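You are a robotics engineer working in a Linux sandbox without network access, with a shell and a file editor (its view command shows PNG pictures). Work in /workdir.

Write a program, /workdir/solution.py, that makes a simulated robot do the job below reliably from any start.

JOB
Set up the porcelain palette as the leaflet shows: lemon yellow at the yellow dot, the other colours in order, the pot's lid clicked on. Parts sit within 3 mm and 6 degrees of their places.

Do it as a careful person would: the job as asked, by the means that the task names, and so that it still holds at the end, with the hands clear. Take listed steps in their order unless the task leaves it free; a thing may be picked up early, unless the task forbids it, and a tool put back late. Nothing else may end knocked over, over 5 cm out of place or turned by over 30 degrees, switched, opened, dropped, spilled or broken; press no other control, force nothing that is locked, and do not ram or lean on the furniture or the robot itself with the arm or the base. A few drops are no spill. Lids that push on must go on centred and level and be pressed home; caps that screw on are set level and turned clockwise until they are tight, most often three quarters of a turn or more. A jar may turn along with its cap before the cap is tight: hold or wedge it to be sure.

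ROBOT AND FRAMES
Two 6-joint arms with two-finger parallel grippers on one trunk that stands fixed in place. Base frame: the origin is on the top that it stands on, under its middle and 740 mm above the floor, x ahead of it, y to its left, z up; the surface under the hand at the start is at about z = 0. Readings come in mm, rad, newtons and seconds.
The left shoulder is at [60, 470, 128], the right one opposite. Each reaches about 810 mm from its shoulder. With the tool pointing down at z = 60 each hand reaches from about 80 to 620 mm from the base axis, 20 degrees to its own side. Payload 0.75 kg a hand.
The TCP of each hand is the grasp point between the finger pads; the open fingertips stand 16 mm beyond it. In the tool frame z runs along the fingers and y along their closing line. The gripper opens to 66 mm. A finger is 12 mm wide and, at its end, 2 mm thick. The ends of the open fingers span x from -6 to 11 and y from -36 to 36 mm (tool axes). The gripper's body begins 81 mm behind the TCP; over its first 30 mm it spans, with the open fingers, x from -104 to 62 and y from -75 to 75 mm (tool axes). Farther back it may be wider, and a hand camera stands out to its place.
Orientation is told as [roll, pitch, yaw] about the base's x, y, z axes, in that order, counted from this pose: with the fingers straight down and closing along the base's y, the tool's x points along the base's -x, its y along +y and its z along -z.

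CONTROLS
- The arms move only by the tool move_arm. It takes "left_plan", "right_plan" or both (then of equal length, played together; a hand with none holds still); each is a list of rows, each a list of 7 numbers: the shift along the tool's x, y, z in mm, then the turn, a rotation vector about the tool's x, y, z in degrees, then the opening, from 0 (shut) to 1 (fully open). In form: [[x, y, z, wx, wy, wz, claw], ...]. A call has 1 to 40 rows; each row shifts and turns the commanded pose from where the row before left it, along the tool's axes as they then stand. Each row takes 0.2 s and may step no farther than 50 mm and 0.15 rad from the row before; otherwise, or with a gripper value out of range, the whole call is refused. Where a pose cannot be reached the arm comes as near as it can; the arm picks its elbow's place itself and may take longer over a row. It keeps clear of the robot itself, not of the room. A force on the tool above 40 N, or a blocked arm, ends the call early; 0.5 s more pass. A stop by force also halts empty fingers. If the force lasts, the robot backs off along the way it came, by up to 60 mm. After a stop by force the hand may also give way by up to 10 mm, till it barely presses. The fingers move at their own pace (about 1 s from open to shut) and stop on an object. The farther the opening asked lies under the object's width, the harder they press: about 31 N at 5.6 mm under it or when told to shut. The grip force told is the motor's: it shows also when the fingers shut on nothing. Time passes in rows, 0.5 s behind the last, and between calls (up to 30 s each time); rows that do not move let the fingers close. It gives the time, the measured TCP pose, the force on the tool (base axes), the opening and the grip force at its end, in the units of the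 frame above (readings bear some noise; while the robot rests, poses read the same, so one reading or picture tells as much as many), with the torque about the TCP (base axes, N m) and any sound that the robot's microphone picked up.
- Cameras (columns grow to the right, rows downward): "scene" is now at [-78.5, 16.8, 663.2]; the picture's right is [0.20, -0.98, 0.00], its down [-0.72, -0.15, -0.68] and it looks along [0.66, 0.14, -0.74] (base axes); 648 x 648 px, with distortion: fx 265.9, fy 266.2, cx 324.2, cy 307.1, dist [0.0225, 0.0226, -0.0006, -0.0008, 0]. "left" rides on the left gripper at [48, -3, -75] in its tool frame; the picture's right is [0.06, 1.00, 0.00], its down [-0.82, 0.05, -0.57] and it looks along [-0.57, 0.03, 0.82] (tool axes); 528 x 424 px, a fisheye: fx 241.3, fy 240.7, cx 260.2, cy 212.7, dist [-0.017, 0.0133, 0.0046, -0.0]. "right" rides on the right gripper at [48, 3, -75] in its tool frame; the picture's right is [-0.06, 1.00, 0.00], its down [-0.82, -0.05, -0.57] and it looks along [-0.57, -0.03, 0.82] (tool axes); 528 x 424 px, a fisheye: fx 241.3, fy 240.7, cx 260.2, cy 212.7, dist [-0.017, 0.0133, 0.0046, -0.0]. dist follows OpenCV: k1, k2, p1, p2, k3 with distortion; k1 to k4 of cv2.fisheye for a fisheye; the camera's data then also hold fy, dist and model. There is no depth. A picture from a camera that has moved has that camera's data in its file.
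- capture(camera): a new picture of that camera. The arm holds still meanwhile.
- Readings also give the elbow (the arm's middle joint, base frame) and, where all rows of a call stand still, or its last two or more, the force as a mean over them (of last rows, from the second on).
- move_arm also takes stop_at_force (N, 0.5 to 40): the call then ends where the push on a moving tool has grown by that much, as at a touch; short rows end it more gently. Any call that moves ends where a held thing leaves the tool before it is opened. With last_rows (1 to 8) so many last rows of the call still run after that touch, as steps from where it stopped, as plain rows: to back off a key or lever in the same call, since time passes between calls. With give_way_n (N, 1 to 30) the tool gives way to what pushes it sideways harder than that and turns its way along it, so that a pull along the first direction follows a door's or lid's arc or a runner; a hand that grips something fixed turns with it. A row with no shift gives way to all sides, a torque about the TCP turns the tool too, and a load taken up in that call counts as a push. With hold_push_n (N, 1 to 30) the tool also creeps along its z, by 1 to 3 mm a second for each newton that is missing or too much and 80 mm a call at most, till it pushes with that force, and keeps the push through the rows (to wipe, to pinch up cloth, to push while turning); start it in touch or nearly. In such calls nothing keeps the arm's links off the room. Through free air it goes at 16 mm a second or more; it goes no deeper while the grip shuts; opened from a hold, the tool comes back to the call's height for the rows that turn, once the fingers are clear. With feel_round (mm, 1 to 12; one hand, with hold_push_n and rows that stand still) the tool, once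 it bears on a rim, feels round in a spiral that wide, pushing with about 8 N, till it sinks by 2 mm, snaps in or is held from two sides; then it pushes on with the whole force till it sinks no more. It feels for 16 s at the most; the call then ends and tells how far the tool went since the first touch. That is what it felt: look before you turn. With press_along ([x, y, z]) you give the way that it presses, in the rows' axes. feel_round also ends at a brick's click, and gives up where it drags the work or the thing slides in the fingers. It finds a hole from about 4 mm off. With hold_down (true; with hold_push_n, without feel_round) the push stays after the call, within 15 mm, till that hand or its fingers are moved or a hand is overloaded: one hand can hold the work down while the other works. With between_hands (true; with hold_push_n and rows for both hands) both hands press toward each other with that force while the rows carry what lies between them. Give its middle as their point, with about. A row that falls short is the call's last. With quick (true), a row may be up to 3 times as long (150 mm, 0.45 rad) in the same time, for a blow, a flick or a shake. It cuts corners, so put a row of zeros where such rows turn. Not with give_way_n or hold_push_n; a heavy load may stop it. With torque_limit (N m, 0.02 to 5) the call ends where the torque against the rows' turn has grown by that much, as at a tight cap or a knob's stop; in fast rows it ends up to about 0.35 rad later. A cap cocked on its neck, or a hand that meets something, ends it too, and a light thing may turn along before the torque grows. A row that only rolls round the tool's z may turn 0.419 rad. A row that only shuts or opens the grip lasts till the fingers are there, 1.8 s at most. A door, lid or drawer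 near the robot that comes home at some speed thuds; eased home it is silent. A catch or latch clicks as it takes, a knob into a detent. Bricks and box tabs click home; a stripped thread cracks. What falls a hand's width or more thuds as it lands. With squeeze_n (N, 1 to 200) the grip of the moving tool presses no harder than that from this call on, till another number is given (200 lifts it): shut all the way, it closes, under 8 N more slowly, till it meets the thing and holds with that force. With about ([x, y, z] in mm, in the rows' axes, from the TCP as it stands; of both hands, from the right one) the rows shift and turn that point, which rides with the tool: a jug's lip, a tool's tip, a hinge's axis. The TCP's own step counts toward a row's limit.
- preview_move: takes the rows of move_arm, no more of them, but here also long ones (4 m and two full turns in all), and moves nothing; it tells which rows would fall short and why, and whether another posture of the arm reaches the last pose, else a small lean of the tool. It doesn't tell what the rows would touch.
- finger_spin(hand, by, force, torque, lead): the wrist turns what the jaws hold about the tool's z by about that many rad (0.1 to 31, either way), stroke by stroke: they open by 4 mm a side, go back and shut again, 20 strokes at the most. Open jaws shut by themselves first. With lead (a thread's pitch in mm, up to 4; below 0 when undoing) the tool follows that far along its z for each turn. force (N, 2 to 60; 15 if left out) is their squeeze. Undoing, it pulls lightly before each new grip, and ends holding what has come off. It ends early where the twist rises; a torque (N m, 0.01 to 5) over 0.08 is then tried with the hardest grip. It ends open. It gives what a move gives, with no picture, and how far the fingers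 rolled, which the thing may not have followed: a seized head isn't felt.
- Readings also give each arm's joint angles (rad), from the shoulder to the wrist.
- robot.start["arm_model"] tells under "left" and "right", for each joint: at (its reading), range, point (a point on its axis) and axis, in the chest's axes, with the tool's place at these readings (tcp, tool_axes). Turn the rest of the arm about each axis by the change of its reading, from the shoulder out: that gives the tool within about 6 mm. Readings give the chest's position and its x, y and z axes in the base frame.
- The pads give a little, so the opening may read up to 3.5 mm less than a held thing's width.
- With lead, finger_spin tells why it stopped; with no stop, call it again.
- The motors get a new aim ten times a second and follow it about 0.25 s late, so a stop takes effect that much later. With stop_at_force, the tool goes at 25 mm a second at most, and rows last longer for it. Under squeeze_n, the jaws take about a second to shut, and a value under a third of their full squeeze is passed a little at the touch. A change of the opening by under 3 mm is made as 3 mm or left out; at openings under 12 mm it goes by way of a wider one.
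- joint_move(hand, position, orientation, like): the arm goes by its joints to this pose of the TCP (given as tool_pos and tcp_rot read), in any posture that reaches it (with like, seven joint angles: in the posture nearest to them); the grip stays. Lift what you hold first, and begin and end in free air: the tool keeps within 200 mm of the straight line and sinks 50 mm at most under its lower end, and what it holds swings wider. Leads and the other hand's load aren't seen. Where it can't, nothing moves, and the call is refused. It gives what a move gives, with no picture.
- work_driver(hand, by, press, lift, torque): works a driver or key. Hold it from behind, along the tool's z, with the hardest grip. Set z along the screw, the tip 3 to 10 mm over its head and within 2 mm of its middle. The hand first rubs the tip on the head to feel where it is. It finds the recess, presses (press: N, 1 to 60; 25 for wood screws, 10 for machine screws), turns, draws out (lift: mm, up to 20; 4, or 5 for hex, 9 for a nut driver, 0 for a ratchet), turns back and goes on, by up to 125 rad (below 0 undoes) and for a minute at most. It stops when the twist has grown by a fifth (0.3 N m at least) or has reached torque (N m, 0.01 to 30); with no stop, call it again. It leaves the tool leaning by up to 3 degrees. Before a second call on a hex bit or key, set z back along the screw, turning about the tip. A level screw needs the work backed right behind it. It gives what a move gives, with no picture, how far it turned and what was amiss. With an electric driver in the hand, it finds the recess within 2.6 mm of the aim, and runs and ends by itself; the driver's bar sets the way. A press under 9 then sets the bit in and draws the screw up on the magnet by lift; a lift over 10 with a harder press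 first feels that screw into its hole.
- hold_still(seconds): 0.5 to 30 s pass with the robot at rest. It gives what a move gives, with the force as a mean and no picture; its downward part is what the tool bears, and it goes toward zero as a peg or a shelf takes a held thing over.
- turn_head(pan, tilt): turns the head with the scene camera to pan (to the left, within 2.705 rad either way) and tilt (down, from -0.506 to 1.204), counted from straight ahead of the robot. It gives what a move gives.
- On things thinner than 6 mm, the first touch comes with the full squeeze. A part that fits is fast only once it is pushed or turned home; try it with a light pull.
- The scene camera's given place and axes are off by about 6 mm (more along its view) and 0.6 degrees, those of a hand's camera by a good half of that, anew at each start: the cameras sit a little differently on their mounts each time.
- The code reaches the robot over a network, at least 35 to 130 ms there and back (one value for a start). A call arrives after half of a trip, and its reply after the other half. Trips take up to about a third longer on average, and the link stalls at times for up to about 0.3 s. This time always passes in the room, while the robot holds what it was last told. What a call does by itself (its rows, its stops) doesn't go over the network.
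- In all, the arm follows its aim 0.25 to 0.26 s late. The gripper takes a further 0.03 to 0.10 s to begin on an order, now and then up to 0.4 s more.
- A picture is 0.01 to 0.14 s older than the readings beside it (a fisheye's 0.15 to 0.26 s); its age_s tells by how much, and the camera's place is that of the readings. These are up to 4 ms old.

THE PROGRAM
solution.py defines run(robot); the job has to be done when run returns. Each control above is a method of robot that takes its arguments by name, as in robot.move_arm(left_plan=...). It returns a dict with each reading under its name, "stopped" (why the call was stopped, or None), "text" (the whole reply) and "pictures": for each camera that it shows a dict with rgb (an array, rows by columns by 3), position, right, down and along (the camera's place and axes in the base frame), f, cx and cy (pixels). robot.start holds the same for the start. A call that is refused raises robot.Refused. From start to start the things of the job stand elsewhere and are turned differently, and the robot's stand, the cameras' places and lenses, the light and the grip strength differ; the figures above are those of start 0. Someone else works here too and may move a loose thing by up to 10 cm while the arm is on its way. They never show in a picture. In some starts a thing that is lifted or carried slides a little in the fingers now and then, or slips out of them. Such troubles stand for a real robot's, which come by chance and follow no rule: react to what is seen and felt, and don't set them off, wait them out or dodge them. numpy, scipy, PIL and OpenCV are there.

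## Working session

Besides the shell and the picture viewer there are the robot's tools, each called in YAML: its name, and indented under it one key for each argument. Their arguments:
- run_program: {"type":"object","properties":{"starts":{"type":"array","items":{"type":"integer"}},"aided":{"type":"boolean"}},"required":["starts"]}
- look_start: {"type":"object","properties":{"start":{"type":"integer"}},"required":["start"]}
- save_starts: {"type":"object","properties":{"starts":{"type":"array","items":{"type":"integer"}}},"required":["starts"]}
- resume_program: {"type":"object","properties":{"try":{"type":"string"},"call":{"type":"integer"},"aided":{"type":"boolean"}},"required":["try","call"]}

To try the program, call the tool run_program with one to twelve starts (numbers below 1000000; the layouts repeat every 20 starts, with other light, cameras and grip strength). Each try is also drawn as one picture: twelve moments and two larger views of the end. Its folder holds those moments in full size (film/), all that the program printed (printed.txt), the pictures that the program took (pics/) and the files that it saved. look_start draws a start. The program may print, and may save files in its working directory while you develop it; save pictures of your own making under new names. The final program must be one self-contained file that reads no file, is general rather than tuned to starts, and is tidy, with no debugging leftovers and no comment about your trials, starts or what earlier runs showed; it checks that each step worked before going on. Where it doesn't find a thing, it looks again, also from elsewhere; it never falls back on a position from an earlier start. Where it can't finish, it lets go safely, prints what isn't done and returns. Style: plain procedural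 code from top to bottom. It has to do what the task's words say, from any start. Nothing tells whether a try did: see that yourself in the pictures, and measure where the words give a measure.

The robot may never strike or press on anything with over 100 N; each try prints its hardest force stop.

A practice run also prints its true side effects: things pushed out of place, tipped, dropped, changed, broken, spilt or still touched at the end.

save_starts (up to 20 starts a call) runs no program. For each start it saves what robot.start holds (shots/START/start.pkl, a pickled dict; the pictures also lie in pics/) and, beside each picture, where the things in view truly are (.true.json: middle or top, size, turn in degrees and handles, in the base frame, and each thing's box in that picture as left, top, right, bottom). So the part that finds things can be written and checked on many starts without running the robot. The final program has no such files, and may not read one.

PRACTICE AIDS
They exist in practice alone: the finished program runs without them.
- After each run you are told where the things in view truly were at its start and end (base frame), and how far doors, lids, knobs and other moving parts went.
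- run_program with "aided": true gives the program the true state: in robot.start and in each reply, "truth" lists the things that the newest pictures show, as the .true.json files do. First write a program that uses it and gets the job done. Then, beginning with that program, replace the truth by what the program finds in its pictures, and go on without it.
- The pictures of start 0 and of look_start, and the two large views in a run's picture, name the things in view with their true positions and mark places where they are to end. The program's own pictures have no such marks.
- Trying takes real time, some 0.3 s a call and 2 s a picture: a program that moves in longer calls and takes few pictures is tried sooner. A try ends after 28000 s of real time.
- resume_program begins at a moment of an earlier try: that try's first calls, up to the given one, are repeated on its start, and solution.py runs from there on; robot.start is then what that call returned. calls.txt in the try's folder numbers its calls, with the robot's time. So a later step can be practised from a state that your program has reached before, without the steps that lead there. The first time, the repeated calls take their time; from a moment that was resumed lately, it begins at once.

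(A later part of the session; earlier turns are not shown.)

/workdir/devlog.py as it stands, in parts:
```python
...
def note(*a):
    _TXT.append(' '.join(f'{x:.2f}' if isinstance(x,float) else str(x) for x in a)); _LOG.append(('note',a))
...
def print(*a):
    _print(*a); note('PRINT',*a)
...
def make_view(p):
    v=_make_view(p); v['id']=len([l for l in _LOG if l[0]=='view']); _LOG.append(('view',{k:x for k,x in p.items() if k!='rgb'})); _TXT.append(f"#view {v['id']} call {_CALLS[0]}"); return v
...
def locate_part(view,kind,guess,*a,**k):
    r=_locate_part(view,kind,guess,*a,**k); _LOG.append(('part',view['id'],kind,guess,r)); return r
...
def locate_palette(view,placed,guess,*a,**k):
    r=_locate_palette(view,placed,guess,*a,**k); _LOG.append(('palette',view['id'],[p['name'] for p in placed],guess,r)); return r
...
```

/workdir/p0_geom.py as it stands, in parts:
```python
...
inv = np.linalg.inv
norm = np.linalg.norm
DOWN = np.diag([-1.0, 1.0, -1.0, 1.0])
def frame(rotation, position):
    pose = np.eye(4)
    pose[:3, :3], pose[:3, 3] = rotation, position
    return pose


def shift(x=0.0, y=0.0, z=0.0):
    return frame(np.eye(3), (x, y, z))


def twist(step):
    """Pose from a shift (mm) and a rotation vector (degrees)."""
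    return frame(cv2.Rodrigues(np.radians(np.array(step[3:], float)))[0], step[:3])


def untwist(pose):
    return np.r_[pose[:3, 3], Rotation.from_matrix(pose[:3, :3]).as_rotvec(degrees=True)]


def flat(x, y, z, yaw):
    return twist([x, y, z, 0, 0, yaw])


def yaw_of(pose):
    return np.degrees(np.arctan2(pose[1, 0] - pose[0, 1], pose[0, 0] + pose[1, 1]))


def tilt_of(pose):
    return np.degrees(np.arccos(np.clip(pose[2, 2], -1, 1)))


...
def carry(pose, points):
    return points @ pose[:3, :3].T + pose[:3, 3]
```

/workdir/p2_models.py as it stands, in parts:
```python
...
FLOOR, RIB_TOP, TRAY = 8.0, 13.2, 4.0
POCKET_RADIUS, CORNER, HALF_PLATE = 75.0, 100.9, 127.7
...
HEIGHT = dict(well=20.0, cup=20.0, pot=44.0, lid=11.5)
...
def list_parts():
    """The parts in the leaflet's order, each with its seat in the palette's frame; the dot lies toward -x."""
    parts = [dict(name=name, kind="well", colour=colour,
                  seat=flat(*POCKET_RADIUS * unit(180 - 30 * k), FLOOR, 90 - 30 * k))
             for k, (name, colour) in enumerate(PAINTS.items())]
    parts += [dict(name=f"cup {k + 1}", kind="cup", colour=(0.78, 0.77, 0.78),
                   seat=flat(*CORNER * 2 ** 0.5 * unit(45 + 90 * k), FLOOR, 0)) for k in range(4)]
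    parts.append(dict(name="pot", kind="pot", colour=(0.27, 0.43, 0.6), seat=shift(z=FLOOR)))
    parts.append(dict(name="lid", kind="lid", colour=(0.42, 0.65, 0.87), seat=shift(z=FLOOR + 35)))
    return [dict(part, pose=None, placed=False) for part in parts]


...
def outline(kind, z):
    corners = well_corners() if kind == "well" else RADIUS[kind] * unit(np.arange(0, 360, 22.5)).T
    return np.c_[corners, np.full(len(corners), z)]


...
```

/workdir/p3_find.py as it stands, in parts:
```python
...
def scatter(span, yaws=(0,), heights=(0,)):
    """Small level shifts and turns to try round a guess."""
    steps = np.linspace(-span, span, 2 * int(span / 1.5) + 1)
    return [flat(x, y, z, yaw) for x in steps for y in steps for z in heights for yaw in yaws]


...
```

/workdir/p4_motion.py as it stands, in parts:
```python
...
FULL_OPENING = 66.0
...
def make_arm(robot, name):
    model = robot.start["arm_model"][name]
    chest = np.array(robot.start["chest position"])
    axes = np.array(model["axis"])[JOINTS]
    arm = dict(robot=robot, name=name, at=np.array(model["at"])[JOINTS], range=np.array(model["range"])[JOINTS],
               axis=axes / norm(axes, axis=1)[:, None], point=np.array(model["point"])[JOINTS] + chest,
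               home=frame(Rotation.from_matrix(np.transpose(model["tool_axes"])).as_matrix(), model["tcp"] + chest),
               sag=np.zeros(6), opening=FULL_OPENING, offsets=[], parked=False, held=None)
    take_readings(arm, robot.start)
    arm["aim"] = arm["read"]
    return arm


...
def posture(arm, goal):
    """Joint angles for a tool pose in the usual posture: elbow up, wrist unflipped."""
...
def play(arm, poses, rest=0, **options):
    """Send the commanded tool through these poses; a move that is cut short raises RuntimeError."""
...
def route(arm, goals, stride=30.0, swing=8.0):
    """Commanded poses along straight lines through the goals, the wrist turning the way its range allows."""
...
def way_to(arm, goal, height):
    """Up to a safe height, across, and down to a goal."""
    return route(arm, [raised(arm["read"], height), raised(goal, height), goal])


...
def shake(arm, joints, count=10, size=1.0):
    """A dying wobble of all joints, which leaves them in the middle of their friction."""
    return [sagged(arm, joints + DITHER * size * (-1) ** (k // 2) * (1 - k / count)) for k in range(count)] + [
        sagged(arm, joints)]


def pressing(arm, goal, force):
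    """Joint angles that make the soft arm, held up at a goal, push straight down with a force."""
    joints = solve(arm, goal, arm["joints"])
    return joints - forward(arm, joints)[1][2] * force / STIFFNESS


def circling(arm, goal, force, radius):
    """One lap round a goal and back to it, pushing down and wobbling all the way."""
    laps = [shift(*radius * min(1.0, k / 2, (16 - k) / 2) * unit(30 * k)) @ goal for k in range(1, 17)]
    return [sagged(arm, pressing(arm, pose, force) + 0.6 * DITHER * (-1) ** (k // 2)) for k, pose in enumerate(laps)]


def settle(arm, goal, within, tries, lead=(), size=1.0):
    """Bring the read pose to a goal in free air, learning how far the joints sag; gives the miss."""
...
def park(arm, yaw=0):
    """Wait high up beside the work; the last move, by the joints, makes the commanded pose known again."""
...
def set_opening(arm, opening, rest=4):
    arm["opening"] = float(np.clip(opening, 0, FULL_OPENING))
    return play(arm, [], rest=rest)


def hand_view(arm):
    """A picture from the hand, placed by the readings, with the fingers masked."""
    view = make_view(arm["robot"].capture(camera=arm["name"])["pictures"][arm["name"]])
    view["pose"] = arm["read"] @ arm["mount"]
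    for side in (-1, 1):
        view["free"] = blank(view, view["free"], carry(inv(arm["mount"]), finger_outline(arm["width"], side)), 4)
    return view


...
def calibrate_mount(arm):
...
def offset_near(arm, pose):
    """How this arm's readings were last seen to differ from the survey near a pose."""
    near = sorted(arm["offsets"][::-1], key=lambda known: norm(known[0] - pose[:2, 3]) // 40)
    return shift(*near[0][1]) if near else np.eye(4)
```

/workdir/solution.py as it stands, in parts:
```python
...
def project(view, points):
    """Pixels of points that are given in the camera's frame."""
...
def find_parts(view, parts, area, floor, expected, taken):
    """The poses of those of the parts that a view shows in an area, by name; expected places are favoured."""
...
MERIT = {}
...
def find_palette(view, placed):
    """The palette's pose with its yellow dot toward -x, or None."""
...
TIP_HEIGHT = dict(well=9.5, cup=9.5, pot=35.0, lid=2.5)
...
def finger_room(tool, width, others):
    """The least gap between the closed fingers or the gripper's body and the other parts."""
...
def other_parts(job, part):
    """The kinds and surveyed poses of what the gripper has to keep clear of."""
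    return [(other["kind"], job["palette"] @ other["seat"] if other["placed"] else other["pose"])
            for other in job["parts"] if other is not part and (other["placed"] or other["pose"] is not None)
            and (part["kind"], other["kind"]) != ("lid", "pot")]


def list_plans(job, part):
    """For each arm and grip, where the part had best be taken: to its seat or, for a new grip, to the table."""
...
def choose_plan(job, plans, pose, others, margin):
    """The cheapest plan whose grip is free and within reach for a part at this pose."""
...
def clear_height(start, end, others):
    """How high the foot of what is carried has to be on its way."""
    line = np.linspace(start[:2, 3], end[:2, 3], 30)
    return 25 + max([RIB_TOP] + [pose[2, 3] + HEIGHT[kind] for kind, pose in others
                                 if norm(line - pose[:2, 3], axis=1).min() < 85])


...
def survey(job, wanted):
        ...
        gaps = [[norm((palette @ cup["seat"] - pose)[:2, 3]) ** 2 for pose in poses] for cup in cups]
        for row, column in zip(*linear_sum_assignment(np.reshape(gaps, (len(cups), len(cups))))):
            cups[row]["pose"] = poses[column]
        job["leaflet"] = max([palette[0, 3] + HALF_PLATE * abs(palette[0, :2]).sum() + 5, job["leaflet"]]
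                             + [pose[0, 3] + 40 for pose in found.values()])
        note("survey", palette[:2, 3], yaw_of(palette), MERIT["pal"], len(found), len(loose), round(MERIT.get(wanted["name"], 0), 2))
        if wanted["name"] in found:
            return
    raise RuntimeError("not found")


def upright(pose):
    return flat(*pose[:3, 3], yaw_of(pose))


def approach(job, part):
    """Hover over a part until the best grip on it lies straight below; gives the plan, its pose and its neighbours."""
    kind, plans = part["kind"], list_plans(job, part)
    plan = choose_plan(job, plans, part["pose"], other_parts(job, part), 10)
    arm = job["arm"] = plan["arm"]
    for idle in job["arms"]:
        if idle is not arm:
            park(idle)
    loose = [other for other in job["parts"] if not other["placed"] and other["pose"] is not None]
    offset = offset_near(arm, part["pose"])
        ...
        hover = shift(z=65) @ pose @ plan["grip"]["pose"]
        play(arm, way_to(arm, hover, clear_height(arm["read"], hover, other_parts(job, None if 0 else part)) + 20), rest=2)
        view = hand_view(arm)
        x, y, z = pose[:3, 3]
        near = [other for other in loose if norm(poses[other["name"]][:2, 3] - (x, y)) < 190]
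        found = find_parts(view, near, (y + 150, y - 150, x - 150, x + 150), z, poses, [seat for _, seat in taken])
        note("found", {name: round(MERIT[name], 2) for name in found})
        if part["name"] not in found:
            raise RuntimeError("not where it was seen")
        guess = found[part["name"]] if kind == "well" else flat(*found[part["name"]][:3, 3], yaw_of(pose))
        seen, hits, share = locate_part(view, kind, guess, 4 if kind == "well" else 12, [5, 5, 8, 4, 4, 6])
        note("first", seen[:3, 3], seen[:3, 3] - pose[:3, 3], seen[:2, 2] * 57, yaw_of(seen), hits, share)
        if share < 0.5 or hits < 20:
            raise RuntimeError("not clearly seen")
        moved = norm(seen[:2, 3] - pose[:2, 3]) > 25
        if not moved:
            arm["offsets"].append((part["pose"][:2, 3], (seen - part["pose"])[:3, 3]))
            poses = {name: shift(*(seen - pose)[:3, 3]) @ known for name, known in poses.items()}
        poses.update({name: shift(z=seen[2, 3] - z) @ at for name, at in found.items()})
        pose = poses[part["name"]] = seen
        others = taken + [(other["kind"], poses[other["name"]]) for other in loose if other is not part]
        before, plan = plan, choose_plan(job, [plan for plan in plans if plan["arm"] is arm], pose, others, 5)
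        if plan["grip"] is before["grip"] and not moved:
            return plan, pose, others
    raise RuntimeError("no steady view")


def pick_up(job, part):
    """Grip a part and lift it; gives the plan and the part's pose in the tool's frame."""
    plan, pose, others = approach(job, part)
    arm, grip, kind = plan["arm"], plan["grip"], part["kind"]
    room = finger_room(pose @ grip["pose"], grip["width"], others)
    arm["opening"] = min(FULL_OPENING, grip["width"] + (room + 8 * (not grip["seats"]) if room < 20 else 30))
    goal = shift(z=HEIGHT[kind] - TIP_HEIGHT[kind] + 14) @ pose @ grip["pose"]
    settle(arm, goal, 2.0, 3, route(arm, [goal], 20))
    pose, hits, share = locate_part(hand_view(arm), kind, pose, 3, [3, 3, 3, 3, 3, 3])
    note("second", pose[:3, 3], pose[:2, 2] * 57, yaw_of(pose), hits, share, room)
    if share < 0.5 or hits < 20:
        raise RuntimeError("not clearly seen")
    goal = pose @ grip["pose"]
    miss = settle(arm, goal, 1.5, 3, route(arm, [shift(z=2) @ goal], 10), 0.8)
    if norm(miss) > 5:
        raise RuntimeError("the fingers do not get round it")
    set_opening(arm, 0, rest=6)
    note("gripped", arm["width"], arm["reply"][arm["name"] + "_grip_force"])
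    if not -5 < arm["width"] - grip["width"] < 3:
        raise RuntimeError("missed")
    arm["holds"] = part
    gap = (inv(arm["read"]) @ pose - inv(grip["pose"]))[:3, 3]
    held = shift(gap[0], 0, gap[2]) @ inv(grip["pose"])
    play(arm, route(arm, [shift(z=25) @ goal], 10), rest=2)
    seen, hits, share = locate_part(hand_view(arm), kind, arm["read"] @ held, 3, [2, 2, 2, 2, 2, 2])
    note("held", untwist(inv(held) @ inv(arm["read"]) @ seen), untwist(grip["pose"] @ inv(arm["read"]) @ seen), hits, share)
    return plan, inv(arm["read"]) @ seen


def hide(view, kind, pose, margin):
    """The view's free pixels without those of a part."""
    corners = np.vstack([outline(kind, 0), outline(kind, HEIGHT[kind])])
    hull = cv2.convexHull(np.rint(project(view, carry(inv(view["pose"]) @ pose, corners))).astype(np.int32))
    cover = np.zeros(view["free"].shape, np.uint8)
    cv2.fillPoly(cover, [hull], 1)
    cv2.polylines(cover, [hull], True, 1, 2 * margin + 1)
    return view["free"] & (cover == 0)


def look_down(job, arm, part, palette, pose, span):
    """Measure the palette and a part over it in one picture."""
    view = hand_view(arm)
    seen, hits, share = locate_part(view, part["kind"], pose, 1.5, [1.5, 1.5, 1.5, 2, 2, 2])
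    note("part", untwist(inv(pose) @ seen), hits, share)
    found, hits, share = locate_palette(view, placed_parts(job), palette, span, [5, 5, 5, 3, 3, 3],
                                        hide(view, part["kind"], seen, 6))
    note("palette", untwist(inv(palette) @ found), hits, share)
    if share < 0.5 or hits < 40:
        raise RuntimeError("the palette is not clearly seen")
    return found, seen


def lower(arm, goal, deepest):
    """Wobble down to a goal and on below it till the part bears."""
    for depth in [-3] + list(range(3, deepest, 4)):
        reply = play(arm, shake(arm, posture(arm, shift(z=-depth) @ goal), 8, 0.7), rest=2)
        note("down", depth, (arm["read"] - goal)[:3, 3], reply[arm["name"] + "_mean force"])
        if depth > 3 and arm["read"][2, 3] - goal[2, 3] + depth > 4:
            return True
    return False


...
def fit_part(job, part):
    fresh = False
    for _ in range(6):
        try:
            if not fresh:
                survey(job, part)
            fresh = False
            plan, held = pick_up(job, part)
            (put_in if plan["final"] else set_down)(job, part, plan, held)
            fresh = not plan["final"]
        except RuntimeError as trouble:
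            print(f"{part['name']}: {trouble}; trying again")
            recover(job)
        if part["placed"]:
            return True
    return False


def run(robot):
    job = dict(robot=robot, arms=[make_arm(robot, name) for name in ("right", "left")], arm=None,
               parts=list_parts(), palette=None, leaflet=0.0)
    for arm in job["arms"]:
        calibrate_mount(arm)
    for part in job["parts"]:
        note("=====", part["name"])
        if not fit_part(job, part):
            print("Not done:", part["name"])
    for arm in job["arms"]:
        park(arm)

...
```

```bash
cd /workdir && cat > p6_job.py <<'E'
# ---------------------------------------------------------------- looking round

WORKSPACE = (680, -680, 60, 520)


def placed_parts(job):
    return [part for part in job["parts"] if part["placed"]]


def taken_seats(job):
    return [job["palette"] @ part["seat"] for part in placed_parts(job)]


def share_out_cups(job):
    """The cups are all alike: give each free corner the nearest."""
    cups = [part for part in job["parts"] if part["kind"] == "cup" and not part["placed"] and part["pose"] is not None]
    poses = [cup["pose"] for cup in cups]
    gaps = [[norm((job["palette"] @ cup["seat"] - pose)[:2, 3]) ** 2 for pose in poses] for cup in cups]
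    for row, column in zip(*linear_sum_assignment(np.reshape(gaps, (len(cups), len(cups))))):
        cups[row]["pose"] = poses[column]


def survey(job, wanted):
    """Find the palette and the parts that are still to be placed; tells whether the wanted one was seen."""
    robot, loose = job["robot"], [part for part in job["parts"] if not part["placed"]]
    for head in (None, (0.5, 0.9), (-0.5, 0.9), (0.0, 0.95)):
        if head:
            robot.turn_head(pan=head[0], tilt=head[1])
            robot.hold_still(seconds=0.5)
        view = make_view(robot.capture(camera="scene")["pictures"]["scene"])
        palette = find_palette(view, placed_parts(job))
        if palette is None:
            continue
        job["palette"] = palette
        expected = {part["name"]: part["pose"] for part in loose if part["pose"] is not None}
        found = find_parts(view, loose, WORKSPACE, TRAY, expected, taken_seats(job) + wanted["not at"][-2:])
        for part in loose:
            part["pose"] = found.get(part["name"], part["pose"])
        share_out_cups(job)
        job["leaflet"] = max(job["leaflet"], palette[0, 3] + HALF_PLATE * abs(palette[0, :2]).sum() + 5)
        note("survey", palette[:2, 3], yaw_of(palette), MERIT["pal"], len(found), len(loose), round(MERIT.get(wanted["name"], 0), 2))
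        if wanted["name"] in found:
            return True
    if job["palette"] is None:
        raise RuntimeError("the palette is not found")
    return False


def search_by_hand(job, wanted):
    """Look for a part with the hands' cameras, all over the table."""
    loose = [part for part in job["parts"] if not part["placed"]]
    for arm in job["arms"]:
        side = np.sign(arm["point"][1][1])
        for x, y in ((380, 450), (380, 250), (380, 50), (220, 50), (220, 200)):
            play(arm, way_to(arm, shift(x, side * y, 170) @ DOWN, 170), rest=2)
            area = (side * y + 180, side * y - 180, x - 160, x + 140)
            view = hand_view(arm)
            for floor in FLOORS:
                found = find_parts(view, loose, area, floor, {}, taken_seats(job) + wanted["not at"][-2:])
                if wanted["name"] in found:
                    wanted["pose"] = found[wanted["name"]]
                    return park(arm)
        park(arm)
    wanted["not at"] = []
    raise RuntimeError("not found")


# ---------------------------------------------------------------- picking up

FLOORS = (TRAY, RIB_TOP + 2, FLOOR + HEIGHT["well"])


def sight(view, part, near, poses, taken):
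    """Tell a part from its neighbours in a close picture, whatever it stands on; gives its pose and theirs."""
    kind, (x, y, z) = part["kind"], poses[part["name"]][:3, 3]
    for floor in [z] + [floor for floor in FLOORS if abs(floor - z) > 7]:
        found = find_parts(view, near, (y + 150, y - 150, x - 150, x + 150), floor, poses, taken)
        note("found", floor, {name: round(float(MERIT[name]), 2) for name in found})
        if part["name"] in found:
            guess = found[part["name"]]
            if kind != "well":
                guess = flat(*guess[:3, 3], yaw_of(poses[part["name"]]))
            trials = scatter(6, (-4, 0, 4) if kind == "well" else (0,), (-5, 0, 5))
            seen, hits, share = locate_part(view, kind, guess, trials, [5, 5, 8, 4, 4, 6])
            note("first", seen[:3, 3], seen[:3, 3] - (x, y, z), seen[:2, 2] * 57, yaw_of(seen), hits, share)
            if share > 0.5 and hits > 20:
                return seen, {name: shift(z=seen[2, 3] - floor) @ pose for name, pose in found.items()}
    part["not at"].append(part["pose"])
    raise RuntimeError("not where it was seen")


def approach(job, part):
    """Hover over a part until the best grip on it lies straight below; gives the plan, its pose and its neighbours."""
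    plans = list_plans(job, part)
    plan = choose_plan(job, plans, part["pose"], other_parts(job, part), 10)
    arm = plan["arm"]
    loose = [other for other in job["parts"] if not other["placed"] and other["pose"] is not None]
    offset = offset_near(arm, part["pose"])
    poses = {other["name"]: offset @ other["pose"] for other in loose}
    taken = [(other["kind"], offset @ job["palette"] @ other["seat"]) for other in placed_parts(job)]
    for _ in range(4):
        pose = poses[part["name"]]
        hover = shift(z=65) @ pose @ plan["grip"]["pose"]
        play(arm, way_to(arm, hover, clear_height(arm["read"], hover, other_parts(job, part)) + 20), rest=2)
        near = [other for other in loose if norm(poses[other["name"]][:2, 3] - pose[:2, 3]) < 190]
        seen, found = sight(hand_view(arm), part, near, poses, [seat for _, seat in taken])
        moved = norm(seen[:2, 3] - pose[:2, 3]) > 25
        if not moved and not arm["offsets"]:
            poses = {name: shift(*(seen - pose)[:3, 3]) @ known for name, known in poses.items()}
        if norm(seen[:3, 3] - part["pose"][:3, 3]) < 35 and abs(seen[2, 3] - part["pose"][2, 3]) < 8:
            arm["offsets"].append((part["pose"][:2, 3], (seen - part["pose"])[:3, 3]))
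        poses.update(found)
        poses[part["name"]] = seen
        part["pose"] = upright(inv(offset_near(arm, seen)) @ seen)
        others = taken + [(other["kind"], poses[other["name"]]) for other in loose if other is not part]
        before, plan = plan, choose_plan(job, [plan for plan in plans if plan["arm"] is arm], seen, others, 5)
        if plan["grip"] is before["grip"] and not moved:
            return plan, seen, others
    raise RuntimeError("no steady view")


def pick_up(job, part):
    """Grip a part, lift it and measure how it is held; gives the plan."""
    plan, pose, others = approach(job, part)
    arm, grip, kind = plan["arm"], plan["grip"], part["kind"]
    room = finger_room(pose @ grip["pose"], grip["width"], others)
    arm["opening"] = min(FULL_OPENING, grip["width"] + (room + 8 * (not grip["seats"]) if room < 20 else 30))
    goal = shift(z=HEIGHT[kind] - TIP_HEIGHT[kind] + 14) @ pose @ grip["pose"]
    settle(arm, goal, 2.0, 3, route(arm, [goal], 20))
    pose, hits, share = locate_part(hand_view(arm), kind, pose, scatter(3), [3, 3, 3, 3, 3, 3])
    note("second", pose[:3, 3], pose[:2, 2] * 57, yaw_of(pose), hits, share, room)
    if share < 0.5 or hits < 20:
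        raise RuntimeError("not clearly seen")
    goal = pose @ grip["pose"]
    if norm(settle(arm, goal, 1.5, 3, route(arm, [shift(z=2) @ goal], 10), 0.8)) > 5:
        raise RuntimeError("the fingers do not get round it")
    set_opening(arm, 0, rest=6)
    note("gripped", arm["width"], arm["reply"][arm["name"] + "_grip_force"])
    if not -5 < arm["width"] - grip["width"] < 3:
        raise RuntimeError("missed")
    gap = (inv(arm["read"]) @ pose - inv(grip["pose"]))[:3, 3]
    arm.update(part=part, held=shift(gap[0], 0, gap[2]) @ inv(grip["pose"]), source=pose)
    play(arm, route(arm, [shift(z=25) @ goal], 10), rest=2)
    track(arm, hand_view(arm), 0.0)
    return plan


def track(arm, view, leeway):
    """Check in a picture how the part is held; a change within the leeway (mm) counts as noise."""
    kind, held = arm["part"]["kind"], arm["held"]
    if arm["width"] < 25:
        raise RuntimeError("slipped out")
    seen, hits, share = locate_part(view, kind, arm["read"] @ held, [], [2, 2, 2, 2, 2, 2])
    slides = [inv(held) @ twist([x, 0, 10 + z, 0, turn, 0]) @ shift(z=-10) @ held
              for x in np.arange(-9, 9.1, 1.5) for z in range(-4, 11, 2) for turn in range(-24, 25, 4)]
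    slid = locate_part(view, kind, arm["read"] @ held, slides, [2, 2, 2, 3, 3, 3])
    if slid[1] > 1.2 * hits:
        seen, hits, share = slid
    change = untwist(inv(arm["read"] @ held) @ seen)
    note("held", change, hits, share, slid[1], arm["width"])
    if share < 0.3:
        raise RuntimeError("not clearly seen in the hand")
    if share > 0.5 and max(norm(change[:3]), norm(change[3:]) / 2) > leeway:
        arm["held"] = inv(arm["read"]) @ seen
        if leeway: note("SLID")


# ---------------------------------------------------------------- putting down

ENTRY = dict(well=RIB_TOP - FLOOR, cup=RIB_TOP - FLOOR, pot=RIB_TOP - FLOOR, lid=9.5)


def let_go(arm):
    """Take the load off the hand, open it and raise it."""
    if arm["width"] > 25:
        play(arm, shake(arm, arm["joints"], 4, 0.5))
        set_opening(arm, FULL_OPENING, rest=5)
    arm["part"], here = None, arm["read"]
    play(arm, route(arm, [shift(z=3) @ here, shift(z=30) @ here], 8), rest=2)
    arm["opening"] = FULL_OPENING


def set_down(job, arm, place):
    """Lower the held part at a place, given by this arm's readings, till it bears, and let go."""
    part, goal = arm["part"], place @ inv(arm["held"])
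    height = clear_height(arm["read"], goal, other_parts(job, part)) + goal[2, 3] - place[2, 3]
    settle(arm, shift(z=22) @ goal, 3.0, 2, way_to(arm, shift(z=22) @ goal, height))
    play(arm, route(arm, [shift(z=10) @ goal], 6))
    for depth in range(-1, 30, 4):
        play(arm, shake(arm, posture(arm, shift(z=-depth) @ goal), 8, 0.7), rest=2)
        if depth > 3 and arm["read"][2, 3] - goal[2, 3] + depth > 4:
            break
    part["pose"], part["known"] = upright(inv(offset_near(arm, place)) @ arm["read"] @ arm["held"]), True
    let_go(arm)


def free_hands(job):
    """Put back whatever is still held, and park both arms."""
    for arm in job["arms"]:
        if not arm["parked"]:
            play(arm, [], rest=3)
            if arm["part"] and arm["width"] > 25:
                set_down(job, arm, arm["source"])
            elif arm["opening"] < FULL_OPENING:
                let_go(arm)
            park(arm)


def hide(view, kind, pose, margin):
    """The view's free pixels without those of a part."""
    corners = np.vstack([outline(kind, 0), outline(kind, HEIGHT[kind])])
    hull = cv2.convexHull(np.rint(project(view, carry(inv(view["pose"]) @ pose, corners))).astype(np.int32))
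    cover = np.zeros(view["free"].shape, np.uint8)
    cv2.fillPoly(cover, [hull], 1)
    cv2.polylines(cover, [hull], True, 1, 2 * margin + 1)
    return view["free"] & (cover == 0)


def measure_palette(job, view, palette, kind, pose, first=False):
    """The palette's pose in a hand's picture in which a part hides some of it."""
    trials, spread = scatter(3), [2, 2, 2, 1, 1, 1]
    if first:
        trials, spread = scatter(24, (-4, 0, 4)), [5, 5, 5, 3, 3, 3]
    found, hits, share = locate_palette(view, placed_parts(job), palette, trials, spread, hide(view, kind, pose, 6))
    note("palette", untwist(inv(palette) @ found), hits, share)
    if share < 0.45 or hits < 30:
        raise RuntimeError("the palette is not clearly seen")
    return found


def look_down(job, arm, palette, first=False):
    """Measure the held part and the palette in one picture; gives the palette's pose."""
    view = hand_view(arm)
    track(arm, view, 1.3)
    return measure_palette(job, view, palette, arm["part"]["kind"], arm["read"] @ arm["held"], first)


def line_up(job, arm, palette, place, within):
    """Bring the held part to a place in the palette's frame, by sight; gives the palette's pose."""
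    for _ in range(3):
        goal = palette @ place @ inv(arm["held"])
        settle(arm, goal, within, 4, route(arm, [goal], 10), 0.8)
        palette = look_down(job, arm, palette)
        miss = untwist(inv(palette @ place) @ arm["read"] @ arm["held"])
        note("off", miss)
        if norm(miss[:2]) < within + 0.3 and norm(miss[3:]) < 2:
            break
    return palette


def bear_down(arm, goal, force, radius=0.0):
    """Push down at a goal, after a small lap round it if a radius is given."""
    laps = circling(arm, goal, force, radius) if radius else []
    reply = play(arm, laps + shake(arm, pressing(arm, goal, force), 8, 0.7), rest=2)
    note("bear", force, radius, (arm["read"] - goal)[:3, 3], reply[arm["name"] + "_mean force"])
    return reply


def sink(arm, home, entry):
    """Stir the held part till it drops over its seat's rim and push it down; home is the tool's pose there."""
    def height():
        return (arm["read"] - home)[2, 3]

    for radius in (0, 1.5, 2.5, 3.5):
        bear_down(arm, shift(z=min(height(), entry) - 1) @ home, 4, radius)
        note("height", height())
        if height() < entry - 2:
            break
    for _ in range(3):
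        before = height()
        bear_down(arm, frame(home[:3, :3], arm["read"][:3, 3] - (0, 0, np.clip(before, 0, 1.5))), 7)
        note("height", height())
        if before - height() < 0.7:
            break
    return height()


def press_home(arm):
    """Push the lid down harder and harder till it clicks."""
    for force in (12, 17, 22, 27, 32):
        reply = bear_down(arm, arm["read"], force)
        if "click" in reply["text"]:
            return True
    return False


def put_in(job, part, plan):
    """Bring the held part over its seat, work it in, let go and check how it sits."""
    arm, kind = plan["arm"], part["kind"]
    seat = inv(job["palette"]) @ plan["goal"]
    palette = offset_near(arm, plan["goal"]) @ job["palette"]
    goal = shift(z=45) @ palette @ seat @ inv(arm["held"])
    height = clear_height(arm["read"], goal, other_parts(job, part)) + goal[2, 3] - seat[2, 3] - 45
    settle(arm, goal, 5.0, 2, way_to(arm, goal, height))
    palette = look_down(job, arm, palette, True)
    arm["offsets"].append((plan["goal"][:2, 3], (palette @ seat - plan["goal"])[:3, 3]))
    palette = line_up(job, arm, palette, shift(z=26) @ seat, 1.8)
    for nudge in ((0, 0), (0, 0), (1, 0), (-1, 0), (0, 1), (0, -1)):
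        place = seat @ shift(*nudge)
        palette = line_up(job, arm, palette, shift(z=ENTRY[kind] + 4) @ place, 0.7)
        sink(arm, palette @ place @ inv(arm["held"]), ENTRY[kind])
        clicked = kind == "lid" and press_home(arm)
        palette = look_down(job, arm, palette)
        off = untwist(inv(palette @ seat) @ arm["read"] @ arm["held"])
        note("seated?", off, clicked)
        if clicked or (kind != "lid" and off[2] < 2.3):
            break
        play(arm, route(arm, [shift(z=ENTRY[kind] + 4 - off[2]) @ arm["read"]], 3))
    else:
        raise RuntimeError("does not go in")
    let_go(arm)
    view = hand_view(arm)
    palette = measure_palette(job, view, palette, kind, palette @ seat)
    seen, hits, share = locate_part(view, kind, palette @ seat, scatter(4.5, heights=(0, 4)), [2, 2, 2, 2, 2, 2])
    off = untwist(inv(palette @ seat) @ seen)
    note("RESULT", part["name"], off, hits, share)
    part["pose"], part["known"] = upright(job["palette"] @ inv(palette) @ seen), True
    if share < 0.5 or norm(off[:2]) > 2.5 or off[2] > 2.2 or norm(off[3:]) > 4:
        raise RuntimeError("does not sit in its place")
    part["placed"] = True


# ---------------------------------------------------------------- the job

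def fit_part(job, part):
    """Take a part to its seat, by way of the table if it needs another grip; tells whether it got there."""
    for _ in range(8):
        try:
            free_hands(job)
            if not part["known"] and not survey(job, part):
                search_by_hand(job, part)
            part["known"] = False
            plan = pick_up(job, part)
            if plan["final"]:
                put_in(job, part, plan)
                return True
            set_down(job, plan["arm"], offset_near(plan["arm"], plan["goal"]) @ plan["goal"])
        except (RuntimeError, job["robot"].Refused) as trouble:
            print(f"{part['name']}: {trouble}")
    return False


def run(robot):
    job = dict(robot=robot, arms=[make_arm(robot, name) for name in ("right", "left")],
               parts=list_parts(), palette=None, leaflet=0.0)
    for arm in job["arms"]:
        calibrate_mount(arm)
    for part in job["parts"]:
        note("=====", part["name"])
        if not fit_part(job, part):
            break
    free_hands(job)
    missing = [part["name"] for part in job["parts"] if not part["placed"]]
    print("Not done: " + ", ".join(missing) if missing else "The palette is set up.")


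E
python3 - <<'E'
s=open('/workdir/p0_geom.py').read()
s=s.replace('''def tilt_of''','''def upright(pose):
    return flat(*pose[:3, 3], yaw_of(pose))


def tilt_of''')
open('/workdir/p0_geom.py','w').write(s)
s=open('/workdir/p2_models.py').read()
s=s.replace('return [dict(part, pose=None, placed=False) for part in parts]','return [dict(part, pose=None, known=False, placed=False, **{"not at": []}) for part in parts]')
open('/workdir/p2_models.py','w').write(s)
s=open('/workdir/p4_motion.py').read()
s=s.replace('parked=False, held=None)','parked=False, part=None)')
open('/workdir/p4_motion.py','w').write(s)
E
sed -i 's/\["not at"\]/["misses"]/g' p6_job.py; sed -i 's/\*\*{"not at": \[\]}/misses=[]/' p2_models.py
cat > exp.py <<'E'

def run(robot):
    job = dict(robot=robot, arms=[make_arm(robot, name) for name in ("right", "left")], parts=list_parts(), palette=None, leaflet=0.0)
    for arm in job["arms"]: calibrate_mount(arm)
    for part in job["parts"][-2:]:
        note("=====", part["name"])
        if not fit_part(job, part): break
    free_hands(job)
E
cat p[0-9]_*.py exp.py devlog.py > solution.py; python3 -c "import ast;ast.parse(open('solution.py').read())"
```

```text
(no output)
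```

run_program:
  starts: [3]

```text
start 3: the program crashed; ended at 441 s after 210 calls; force stops 8, the hardest at 47 N; side effects: palette pot is still touched; palette ultramarine is still touched; picture: runs/017_start3/film.png
truly, at the start (base frame, mm): porcelain palette middle [342.0, 82.0, 7.0], turned -85.0 degrees; lemon yellow paint well middle [318.0, 390.0, 14.0], turned -97.0 degrees; ochre paint well middle [242.0, -307.0, 14.0], turned -90.0 degrees; orange paint well middle [233.0, 475.0, 14.0], turned -87.0 degrees; scarlet paint well middle [330.0, -307.0, 14.0], turned 85.0 degrees; rose paint well middle [228.0, 311.0, 14.0], turned -92.0 degrees; violet paint well middle [242.0, -143.0, 14.0], turned -85.0 degrees; ultramarine paint well middle [330.0, -143.0, 14.0], turned 85.0 degrees; turquoise paint well middle [316.0, 308.0, 14.0], turned 88.0 degrees; sap green paint well middle [230.0, 393.0, 14.0], turned 93.0 degrees; burnt sienna paint well middle [242.0, -225.0, 14.0], turned 85.0 degrees; slate grey paint well middle [321.0, 472.0, 14.0], turned 88.0 degrees; lamp black paint well middle [330.0, -225.0, 14.0], turned -85.0 degrees; small mixing cup middle [409.0, 470.0, 14.0], turned -92.0 degrees; small mixing cup middle [404.0, 306.0, 14.0], turned -92.0 degrees; small mixing cup middle [418.0, -143.0, 14.0], turned -90.0 degrees
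truly, at the end (base frame, mm): porcelain palette middle [369.0, -62.0, 7.0], turned -81.0 degrees; lemon yellow paint well middle [318.0, 390.0, 14.0], turned -97.0 degrees; orange paint well middle [233.0, 475.0, 14.0], turned -87.0 degrees; scarlet paint well middle [402.0, -404.0, 14.0], turned 92.0 degrees; rose paint well middle [228.0, 311.0, 14.0], turned -92.0 degrees; violet paint well middle [295.0, -258.0, 14.0], turned -84.0 degrees; ultramarine paint well middle [400.0, -265.0, 14.0], turned 107.0 degrees; turquoise paint well middle [316.0, 308.0, 14.0], turned 88.0 degrees; sap green paint well middle [230.0, 393.0, 14.0], turned 93.0 degrees; burnt sienna paint well middle [304.0, -333.0, 14.0], turned 92.0 degrees; slate grey paint well middle [321.0, 472.0, 14.0], turned 88.0 degrees; lamp black paint well middle [392.0, -323.0, 14.0], turned -78.0 degrees; small mixing cup middle [409.0, 470.0, 14.0], turned -92.0 degrees; small mixing cup middle [404.0, 306.0, 14.0], turned -92.0 degrees; small mixing cup middle [470.0, -233.0, 14.0], turned -82.0 degrees; small mixing cup middle [490.0, -395.0, 14.0], turned -83.0 degrees
lid: stopped in row 8 (right hand): the force on the tool passed its limit at 40 N (the readings are from after the stop); the commanded pose is now the measured one
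lid: stopped in row 7 (right hand): the force on the tool passed its limit at 42 N (the readings are from after the stop); the commanded pose is now the measured one
lid: out of reach
lid: stopped in row 23 (right hand): the force on the tool passed its limit at 44 N (the readings are from after the stop); the commanded pose is now the measured one
lid: stopped in row 7 (right hand): the force on the tool passed its limit at 40 N (the readings are from after the stop); the commanded pose is now the measured one
lid: stopped in row 6 (right hand): the force on the tool passed its limit at 40 N (the readings are from after the stop); the commanded pose is now the measured one
lid: stopped in row 6 (right hand): the force on the tool passed its limit at 43 N (the readings are from after the stop); the commanded pose is now the measured one
lid: stopped in row 5 (right hand): the force on the tool passed its limit at 47 N (the readings are from after the stop); the commanded pose is now the measured one
Traceback (most recent call last):
  File "solution.py", line 1225, in run
    try: _run(_Robot(robot))
         ~~~~^^^^^^^^^^^^^^^
  File "solution.py", line 1190, in run
    free_hands(job)
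    ~~~~~~~~~~^^^^^
  File "solution.py", line 1029, in free_hands
    set_down(job, arm, arm["source"])
    ~~~~~~~~^^^^^^^^^^^^^^^^^^^^^^^^^
  File "solution.py", line 1013, in set_down
    settle(arm, shift(z=22) @ goal, 3.0, 2, way_to(arm, shift(z=22) @ goal, height))
    ~~~~~~^^^^^^^^^^^^^^^^^^^^^^^^^^^^^^^^^^^^^^^^^^^^^^^^^^^^^^^^^^^^^^^^^^^^^^^^^^
  File "solution.py", line 639, in settle
    play(arm, list(lead) + shake(arm, joints, size=size), rest=1)
    ~~~~^^^^^^^^^^^^^^^^^^^^^^^^^^^^^^^^^^^^^^^^^^^^^^^^^^^^^^^^^
  File "solution.py", line 576, in play
    raise RuntimeError(reply["stopped"] or "out of reach")
RuntimeError: stopped in row 5 (right hand): the force on the tool passed its limit at 40 N (the readings are from after the stop); the commanded pose is now the measured one
```

```bash
cd /workdir && grep -v "^settle" runs/017_start3/notes.txt | cut -c1-190 | sed -n 1,135p
```

```text
#view 0 call 4
mount [ 48.4  -1.  -77.8] 0.99
#view 1 call 8
mount [ 45.4  -0.8 -75.5] 0.99
===== pot
#view 2 call 15
survey [333.6  78.4] 4.69 (np.float32(0.86152095), 912, 0.9806451612903225, array([0.5, 0.1, 0.1, 0.1], dtype=float32)) 18 18 0.72
plan left 0.01 True [0. 0. 0.]
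#view 3 call 19
found 4.00 {'lemon yellow': 0.98, 'slate grey': 0.9, 'turquoise': 0.73, 'pot': 0.84, 'cup 2': 0.91, 'cup 1': 0.79}
first [376.9 393.7   2.7] [-13.1  17.7  -1.3] [-0.4  2.1] -0.00 74 0.96
plan left 0.02 True [0. 0. 0.]
#view 4 call 24
second [377.2 394.7   3.6] [0.2 1.5] -0.01 73 0.94 30.00
gripped 48.90 32.80
#view 5 call 29
held [-0.5 -0.2  0.6 -0.2  0.7  0. ] 63 0.97 64 48.90
#view 6 call 31
held [ 0.1  0.1 -2.3  0.1  0.6  0. ] 50 0.76 50 48.90
SLID
palette [ 16.3 -17.2   2.7  -0.8   1.2  -1.1] 436 0.91
#view 7 call 33
held [ 0.   0.  -0.1 -0.1 -0.  -0. ] 47 0.72 49 48.90
palette [ 1.1  0.4  0.1 -0.1 -0.1 -0.1] 416 0.96
off [ 0.2 -1.8 -0.9 -0.1  0.1  0.3]
#view 8 call 38
held [ 0.2  0.  -0.1 -0.1 -0.2 -0. ] 50 0.77 53 48.90
palette [ 0.3  0.3  0.1  0.1 -0.   0. ] 361 0.97
off [-1.3  0.  -1.6  0.   0.   0.1]
#view 9 call 41
held [ 0.   0.   0.  -0.1 -0.1 -0. ] 49 0.75 50 48.90
palette [ 0.   0.4  0.1 -0.1  0.  -0. ] 367 0.95
off [-0.1  0.2 -1.   0.2 -0.   0.1]
bear 4 0 [-0.4  0.9 -3.3] [1.28, -2.45, 0.24]
height 0.86
bear 7 0.00 [ 0.2 -0.7 -3.2] [2.88, -4.61, 2.28]
height -3.24
bear 7 0.00 [ 0.5  0.  -0.3] [1.93, -1.81, 6.36]
height -3.54
#view 10 call 45
held [-0.3 -0.   3.2 -0.  -0.2  0. ] 45 0.69 47 48.60
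SLID
palette [ 0.2 -0.   0.1  0.   0.1  0.1] 330 0.96
seated? [-0.2  0.2 -0.4 -0.  -0.2 -0.3] False
#view 11 call 49
palette [-0.7 -0.3 -0.1 -0.1 -0.  -0.2] 462 0.94
RESULT pot [ 0.3 -0.  -0.6 -0.1  0.1 -0. ] 72 0.91
===== lid
#view 12 call 53
survey [333.6  78.4] 4.68 (np.float32(0.8636229), 851, 0.9648526077097506, array([0.6, 0.1, 0.1, 0.1], dtype=float32)) 17 17 1.13
plan right 2.46 True [  0. -20.   0.]
#view 13 call 57
found 4.00 {'lid': 0.95, 'cup 4': 1.03, 'cup 3': 0.96}
first [ 420.6 -218.9    2.5] [ 6.6 13.1 -1.5] [4.7 0.2] 0.00 40 0.77
plan right 2.13 True [  0. -28.   0.]
#view 14 call 61
found 2.51 {'lid': 0.96, 'cup 4': 1.08, 'cup 3': 0.99}
first [ 419.7 -219.3    2.3] [-0.9 -0.3 -0.2] [ 4.6 -0.8] -0.00 40 0.77
plan right 2.11 True [  0. -28.   0.]
#view 15 call 66
second [ 420.7 -219.7    3. ] [ 5.3 -0.6] 0.01 34 0.65 27.96
gripped 54.90 33.10
#view 16 call 70
held [-5.8  0.2  1.6  0.6 -6.9  0. ] 35 0.88 35 54.90
#view 17 call 72
held [-0.6 -0.3  0.8 -0.9  0.5 -0. ] 23 0.57 24 54.90
palette [-0.3 -2.5  6.8  1.6  0.2 -0.5] 394 0.87
#view 18 call 75
held [-1.  -0.1  1.4 -0.1  0.3 -0. ] 19 0.47 21 54.90
palette [-0.1 -0.4  0.  -0.  -0.1 -0. ] 389 0.84
off [ 0.2 -0.2 -0.2 -0.2 -0.2 -0.1]
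#view 19 call 80
held [-0.6  0.1 -0.1  0.9  1.9  0. ] 22 0.54 22 54.90
palette [ 0.1 -0.5 -0.1 -0.   0.  -0. ] 398 0.84
off [ 0.3 -0.6 -0.4 -0.1  0.   0. ]
bear 4 0 [-0.6 -3.   0. ] [-2.28, -4.33, 1.78]
height 8.54
bear 4 1.50 [-1.8 -4.2 -0.8] [-4.3, -7.99, 0.28]
height 6.74
bear 7 0.00 [-1.5 -2.5 -0.8] [2.38, 5.55, 3.77]
height 4.44
bear 7 0.00 [-0.7 -1.8  1.6] [4.75, 10.29, 5.7]
height 4.54
bear 12 0.00 [-2.3 -3.8  0.6] [5.07, 10.91, 12.92]
bear 17 0.00 [-3.4 -7.  -1.3] [-5.14, -9.0, 13.29]
bear 22 0.00 [ -5.1 -10.7  -5.8] [2.52, 5.55, 24.09]
bear 27 0.00 [ -8.6 -19.6 -37.4] [-3.68, -6.72, 4.56]
TEXT 89 move_arm stopped in row 8 (right hand): the force on the tool passed its limit at 40 N (the readings are from after the stop); the commanded pose is now the measured one ['stops so f
PRINT lid: stopped in row 8 (right hand): the force on the tool passed its limit at 40 N (the readings are from after the stop); the commanded pose is now the measured one
TEXT 90 move_arm None ['stops so far: 1, the hardest at 40 N']
TEXT 91 move_arm None ['stops so far: 1, the hardest at 40 N']
TEXT 92 move_arm None ['stops so far: 1, the hardest at 40 N']
TEXT 93 move_arm None ['stops so far: 1, the hardest at 40 N']
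TEXT 94 move_arm None ['stops so far: 1, the hardest at 40 N']
TEXT 95 move_arm None ['stops so far: 1, the hardest at 40 N']
TEXT 96 move_arm None ['stops so far: 1, the hardest at 40 N']
TEXT 97 move_arm None ['stops so far: 1, the hardest at 40 N']
TEXT 98 move_arm None ['stops so far: 1, the hardest at 40 N']
TEXT 99 move_arm None ['stops so far: 1, the hardest at 40 N']
TEXT 100 move_arm None ['stops so far: 1, the hardest at 40 N']
TEXT 101 joint_move None ['stops so far: 1, the hardest at 40 N']
plan right 2.43 True [  0. -28.   0.]
TEXT 104 move_arm None ['stops so far: 1, the hardest at 40 N']
#view 20 call 105
found 4.08 {'lid': 0.65, 'cup 4': 1.08, 'cup 3': 0.81}
first [ 396.9 -213.5    5.7] [-27.6   2.9   1.6] [ 0.9 -1. ] -0.03 38 0.78
plan right 2.15 True [  0. -28.   0.]
TEXT 108 move_arm None ['stops so far: 1, the hardest at 40 N']
#view 21 call 109
found 5.73 {'lamp black': 0.55, 'scarlet': 0.46, 'lid': 0.89, 'cup 4': 0.97, 'cup 3': 0.63}
first [ 400.4 -213.4    3.4] [ 3.5  0.1 -2.3] [ 5.3 -1.7] -0.03 38 0.73
plan right 2.13 True [  0. -28.   0.]
TEXT 112 move_arm None ['stops so far: 1, the hardest at 40 N']
TEXT 113 move_arm None ['stops so far: 1, the hardest at 40 N']
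#view 22 call 114
second [ 401.3 -214.3    4.2] [ 5.9 -1.7] -0.02 36 0.69 26.31
TEXT 115 move_arm None ['stops so far: 1, the hardest at 40 N']
TEXT 116 move_arm None ['stops so far: 1, the hardest at 40 N']
TEXT 117 move_arm None ['stops so far: 1, the hardest at 40 N']
gripped 54.90 32.40
TEXT 118 move_arm None ['stops so far: 1, the hardest at 40 N']
#view 23 call 119
held [-5.3  0.1  1.6  0.2 -6.6  0. ] 38 0.95 38 54.90
TEXT 120 move_arm None ['stops so far: 1, the hardest at 40 N']
#view 24 call 121
held [-0.4  0.1  0.7 -0.7  0.1  0. ] 21 0.53 21 54.90
palette [-0.1  0.9 -0.2  1.6  0.2 -0.6] 409 0.88
TEXT 122 move_arm None ['stops so far: 1, the hardest at 40 N']
TEXT 123 move_arm None ['stops so far: 1, the hardest at 40 N']
#view 25 call 124
held [-0.8 -0.1  1.2 -0.4  0.1 -0. ] 21 0.53 25 54.90
SLID
palette [ 0.2 -0.5  0.2  0.  -0.  -0.1] 387 0.86
off [-0.3 -0.1 -0.8 -0.3  0.3 -0.3]
TEXT 125 move_arm None ['stops so far: 1, the hardest at 40 N']
```

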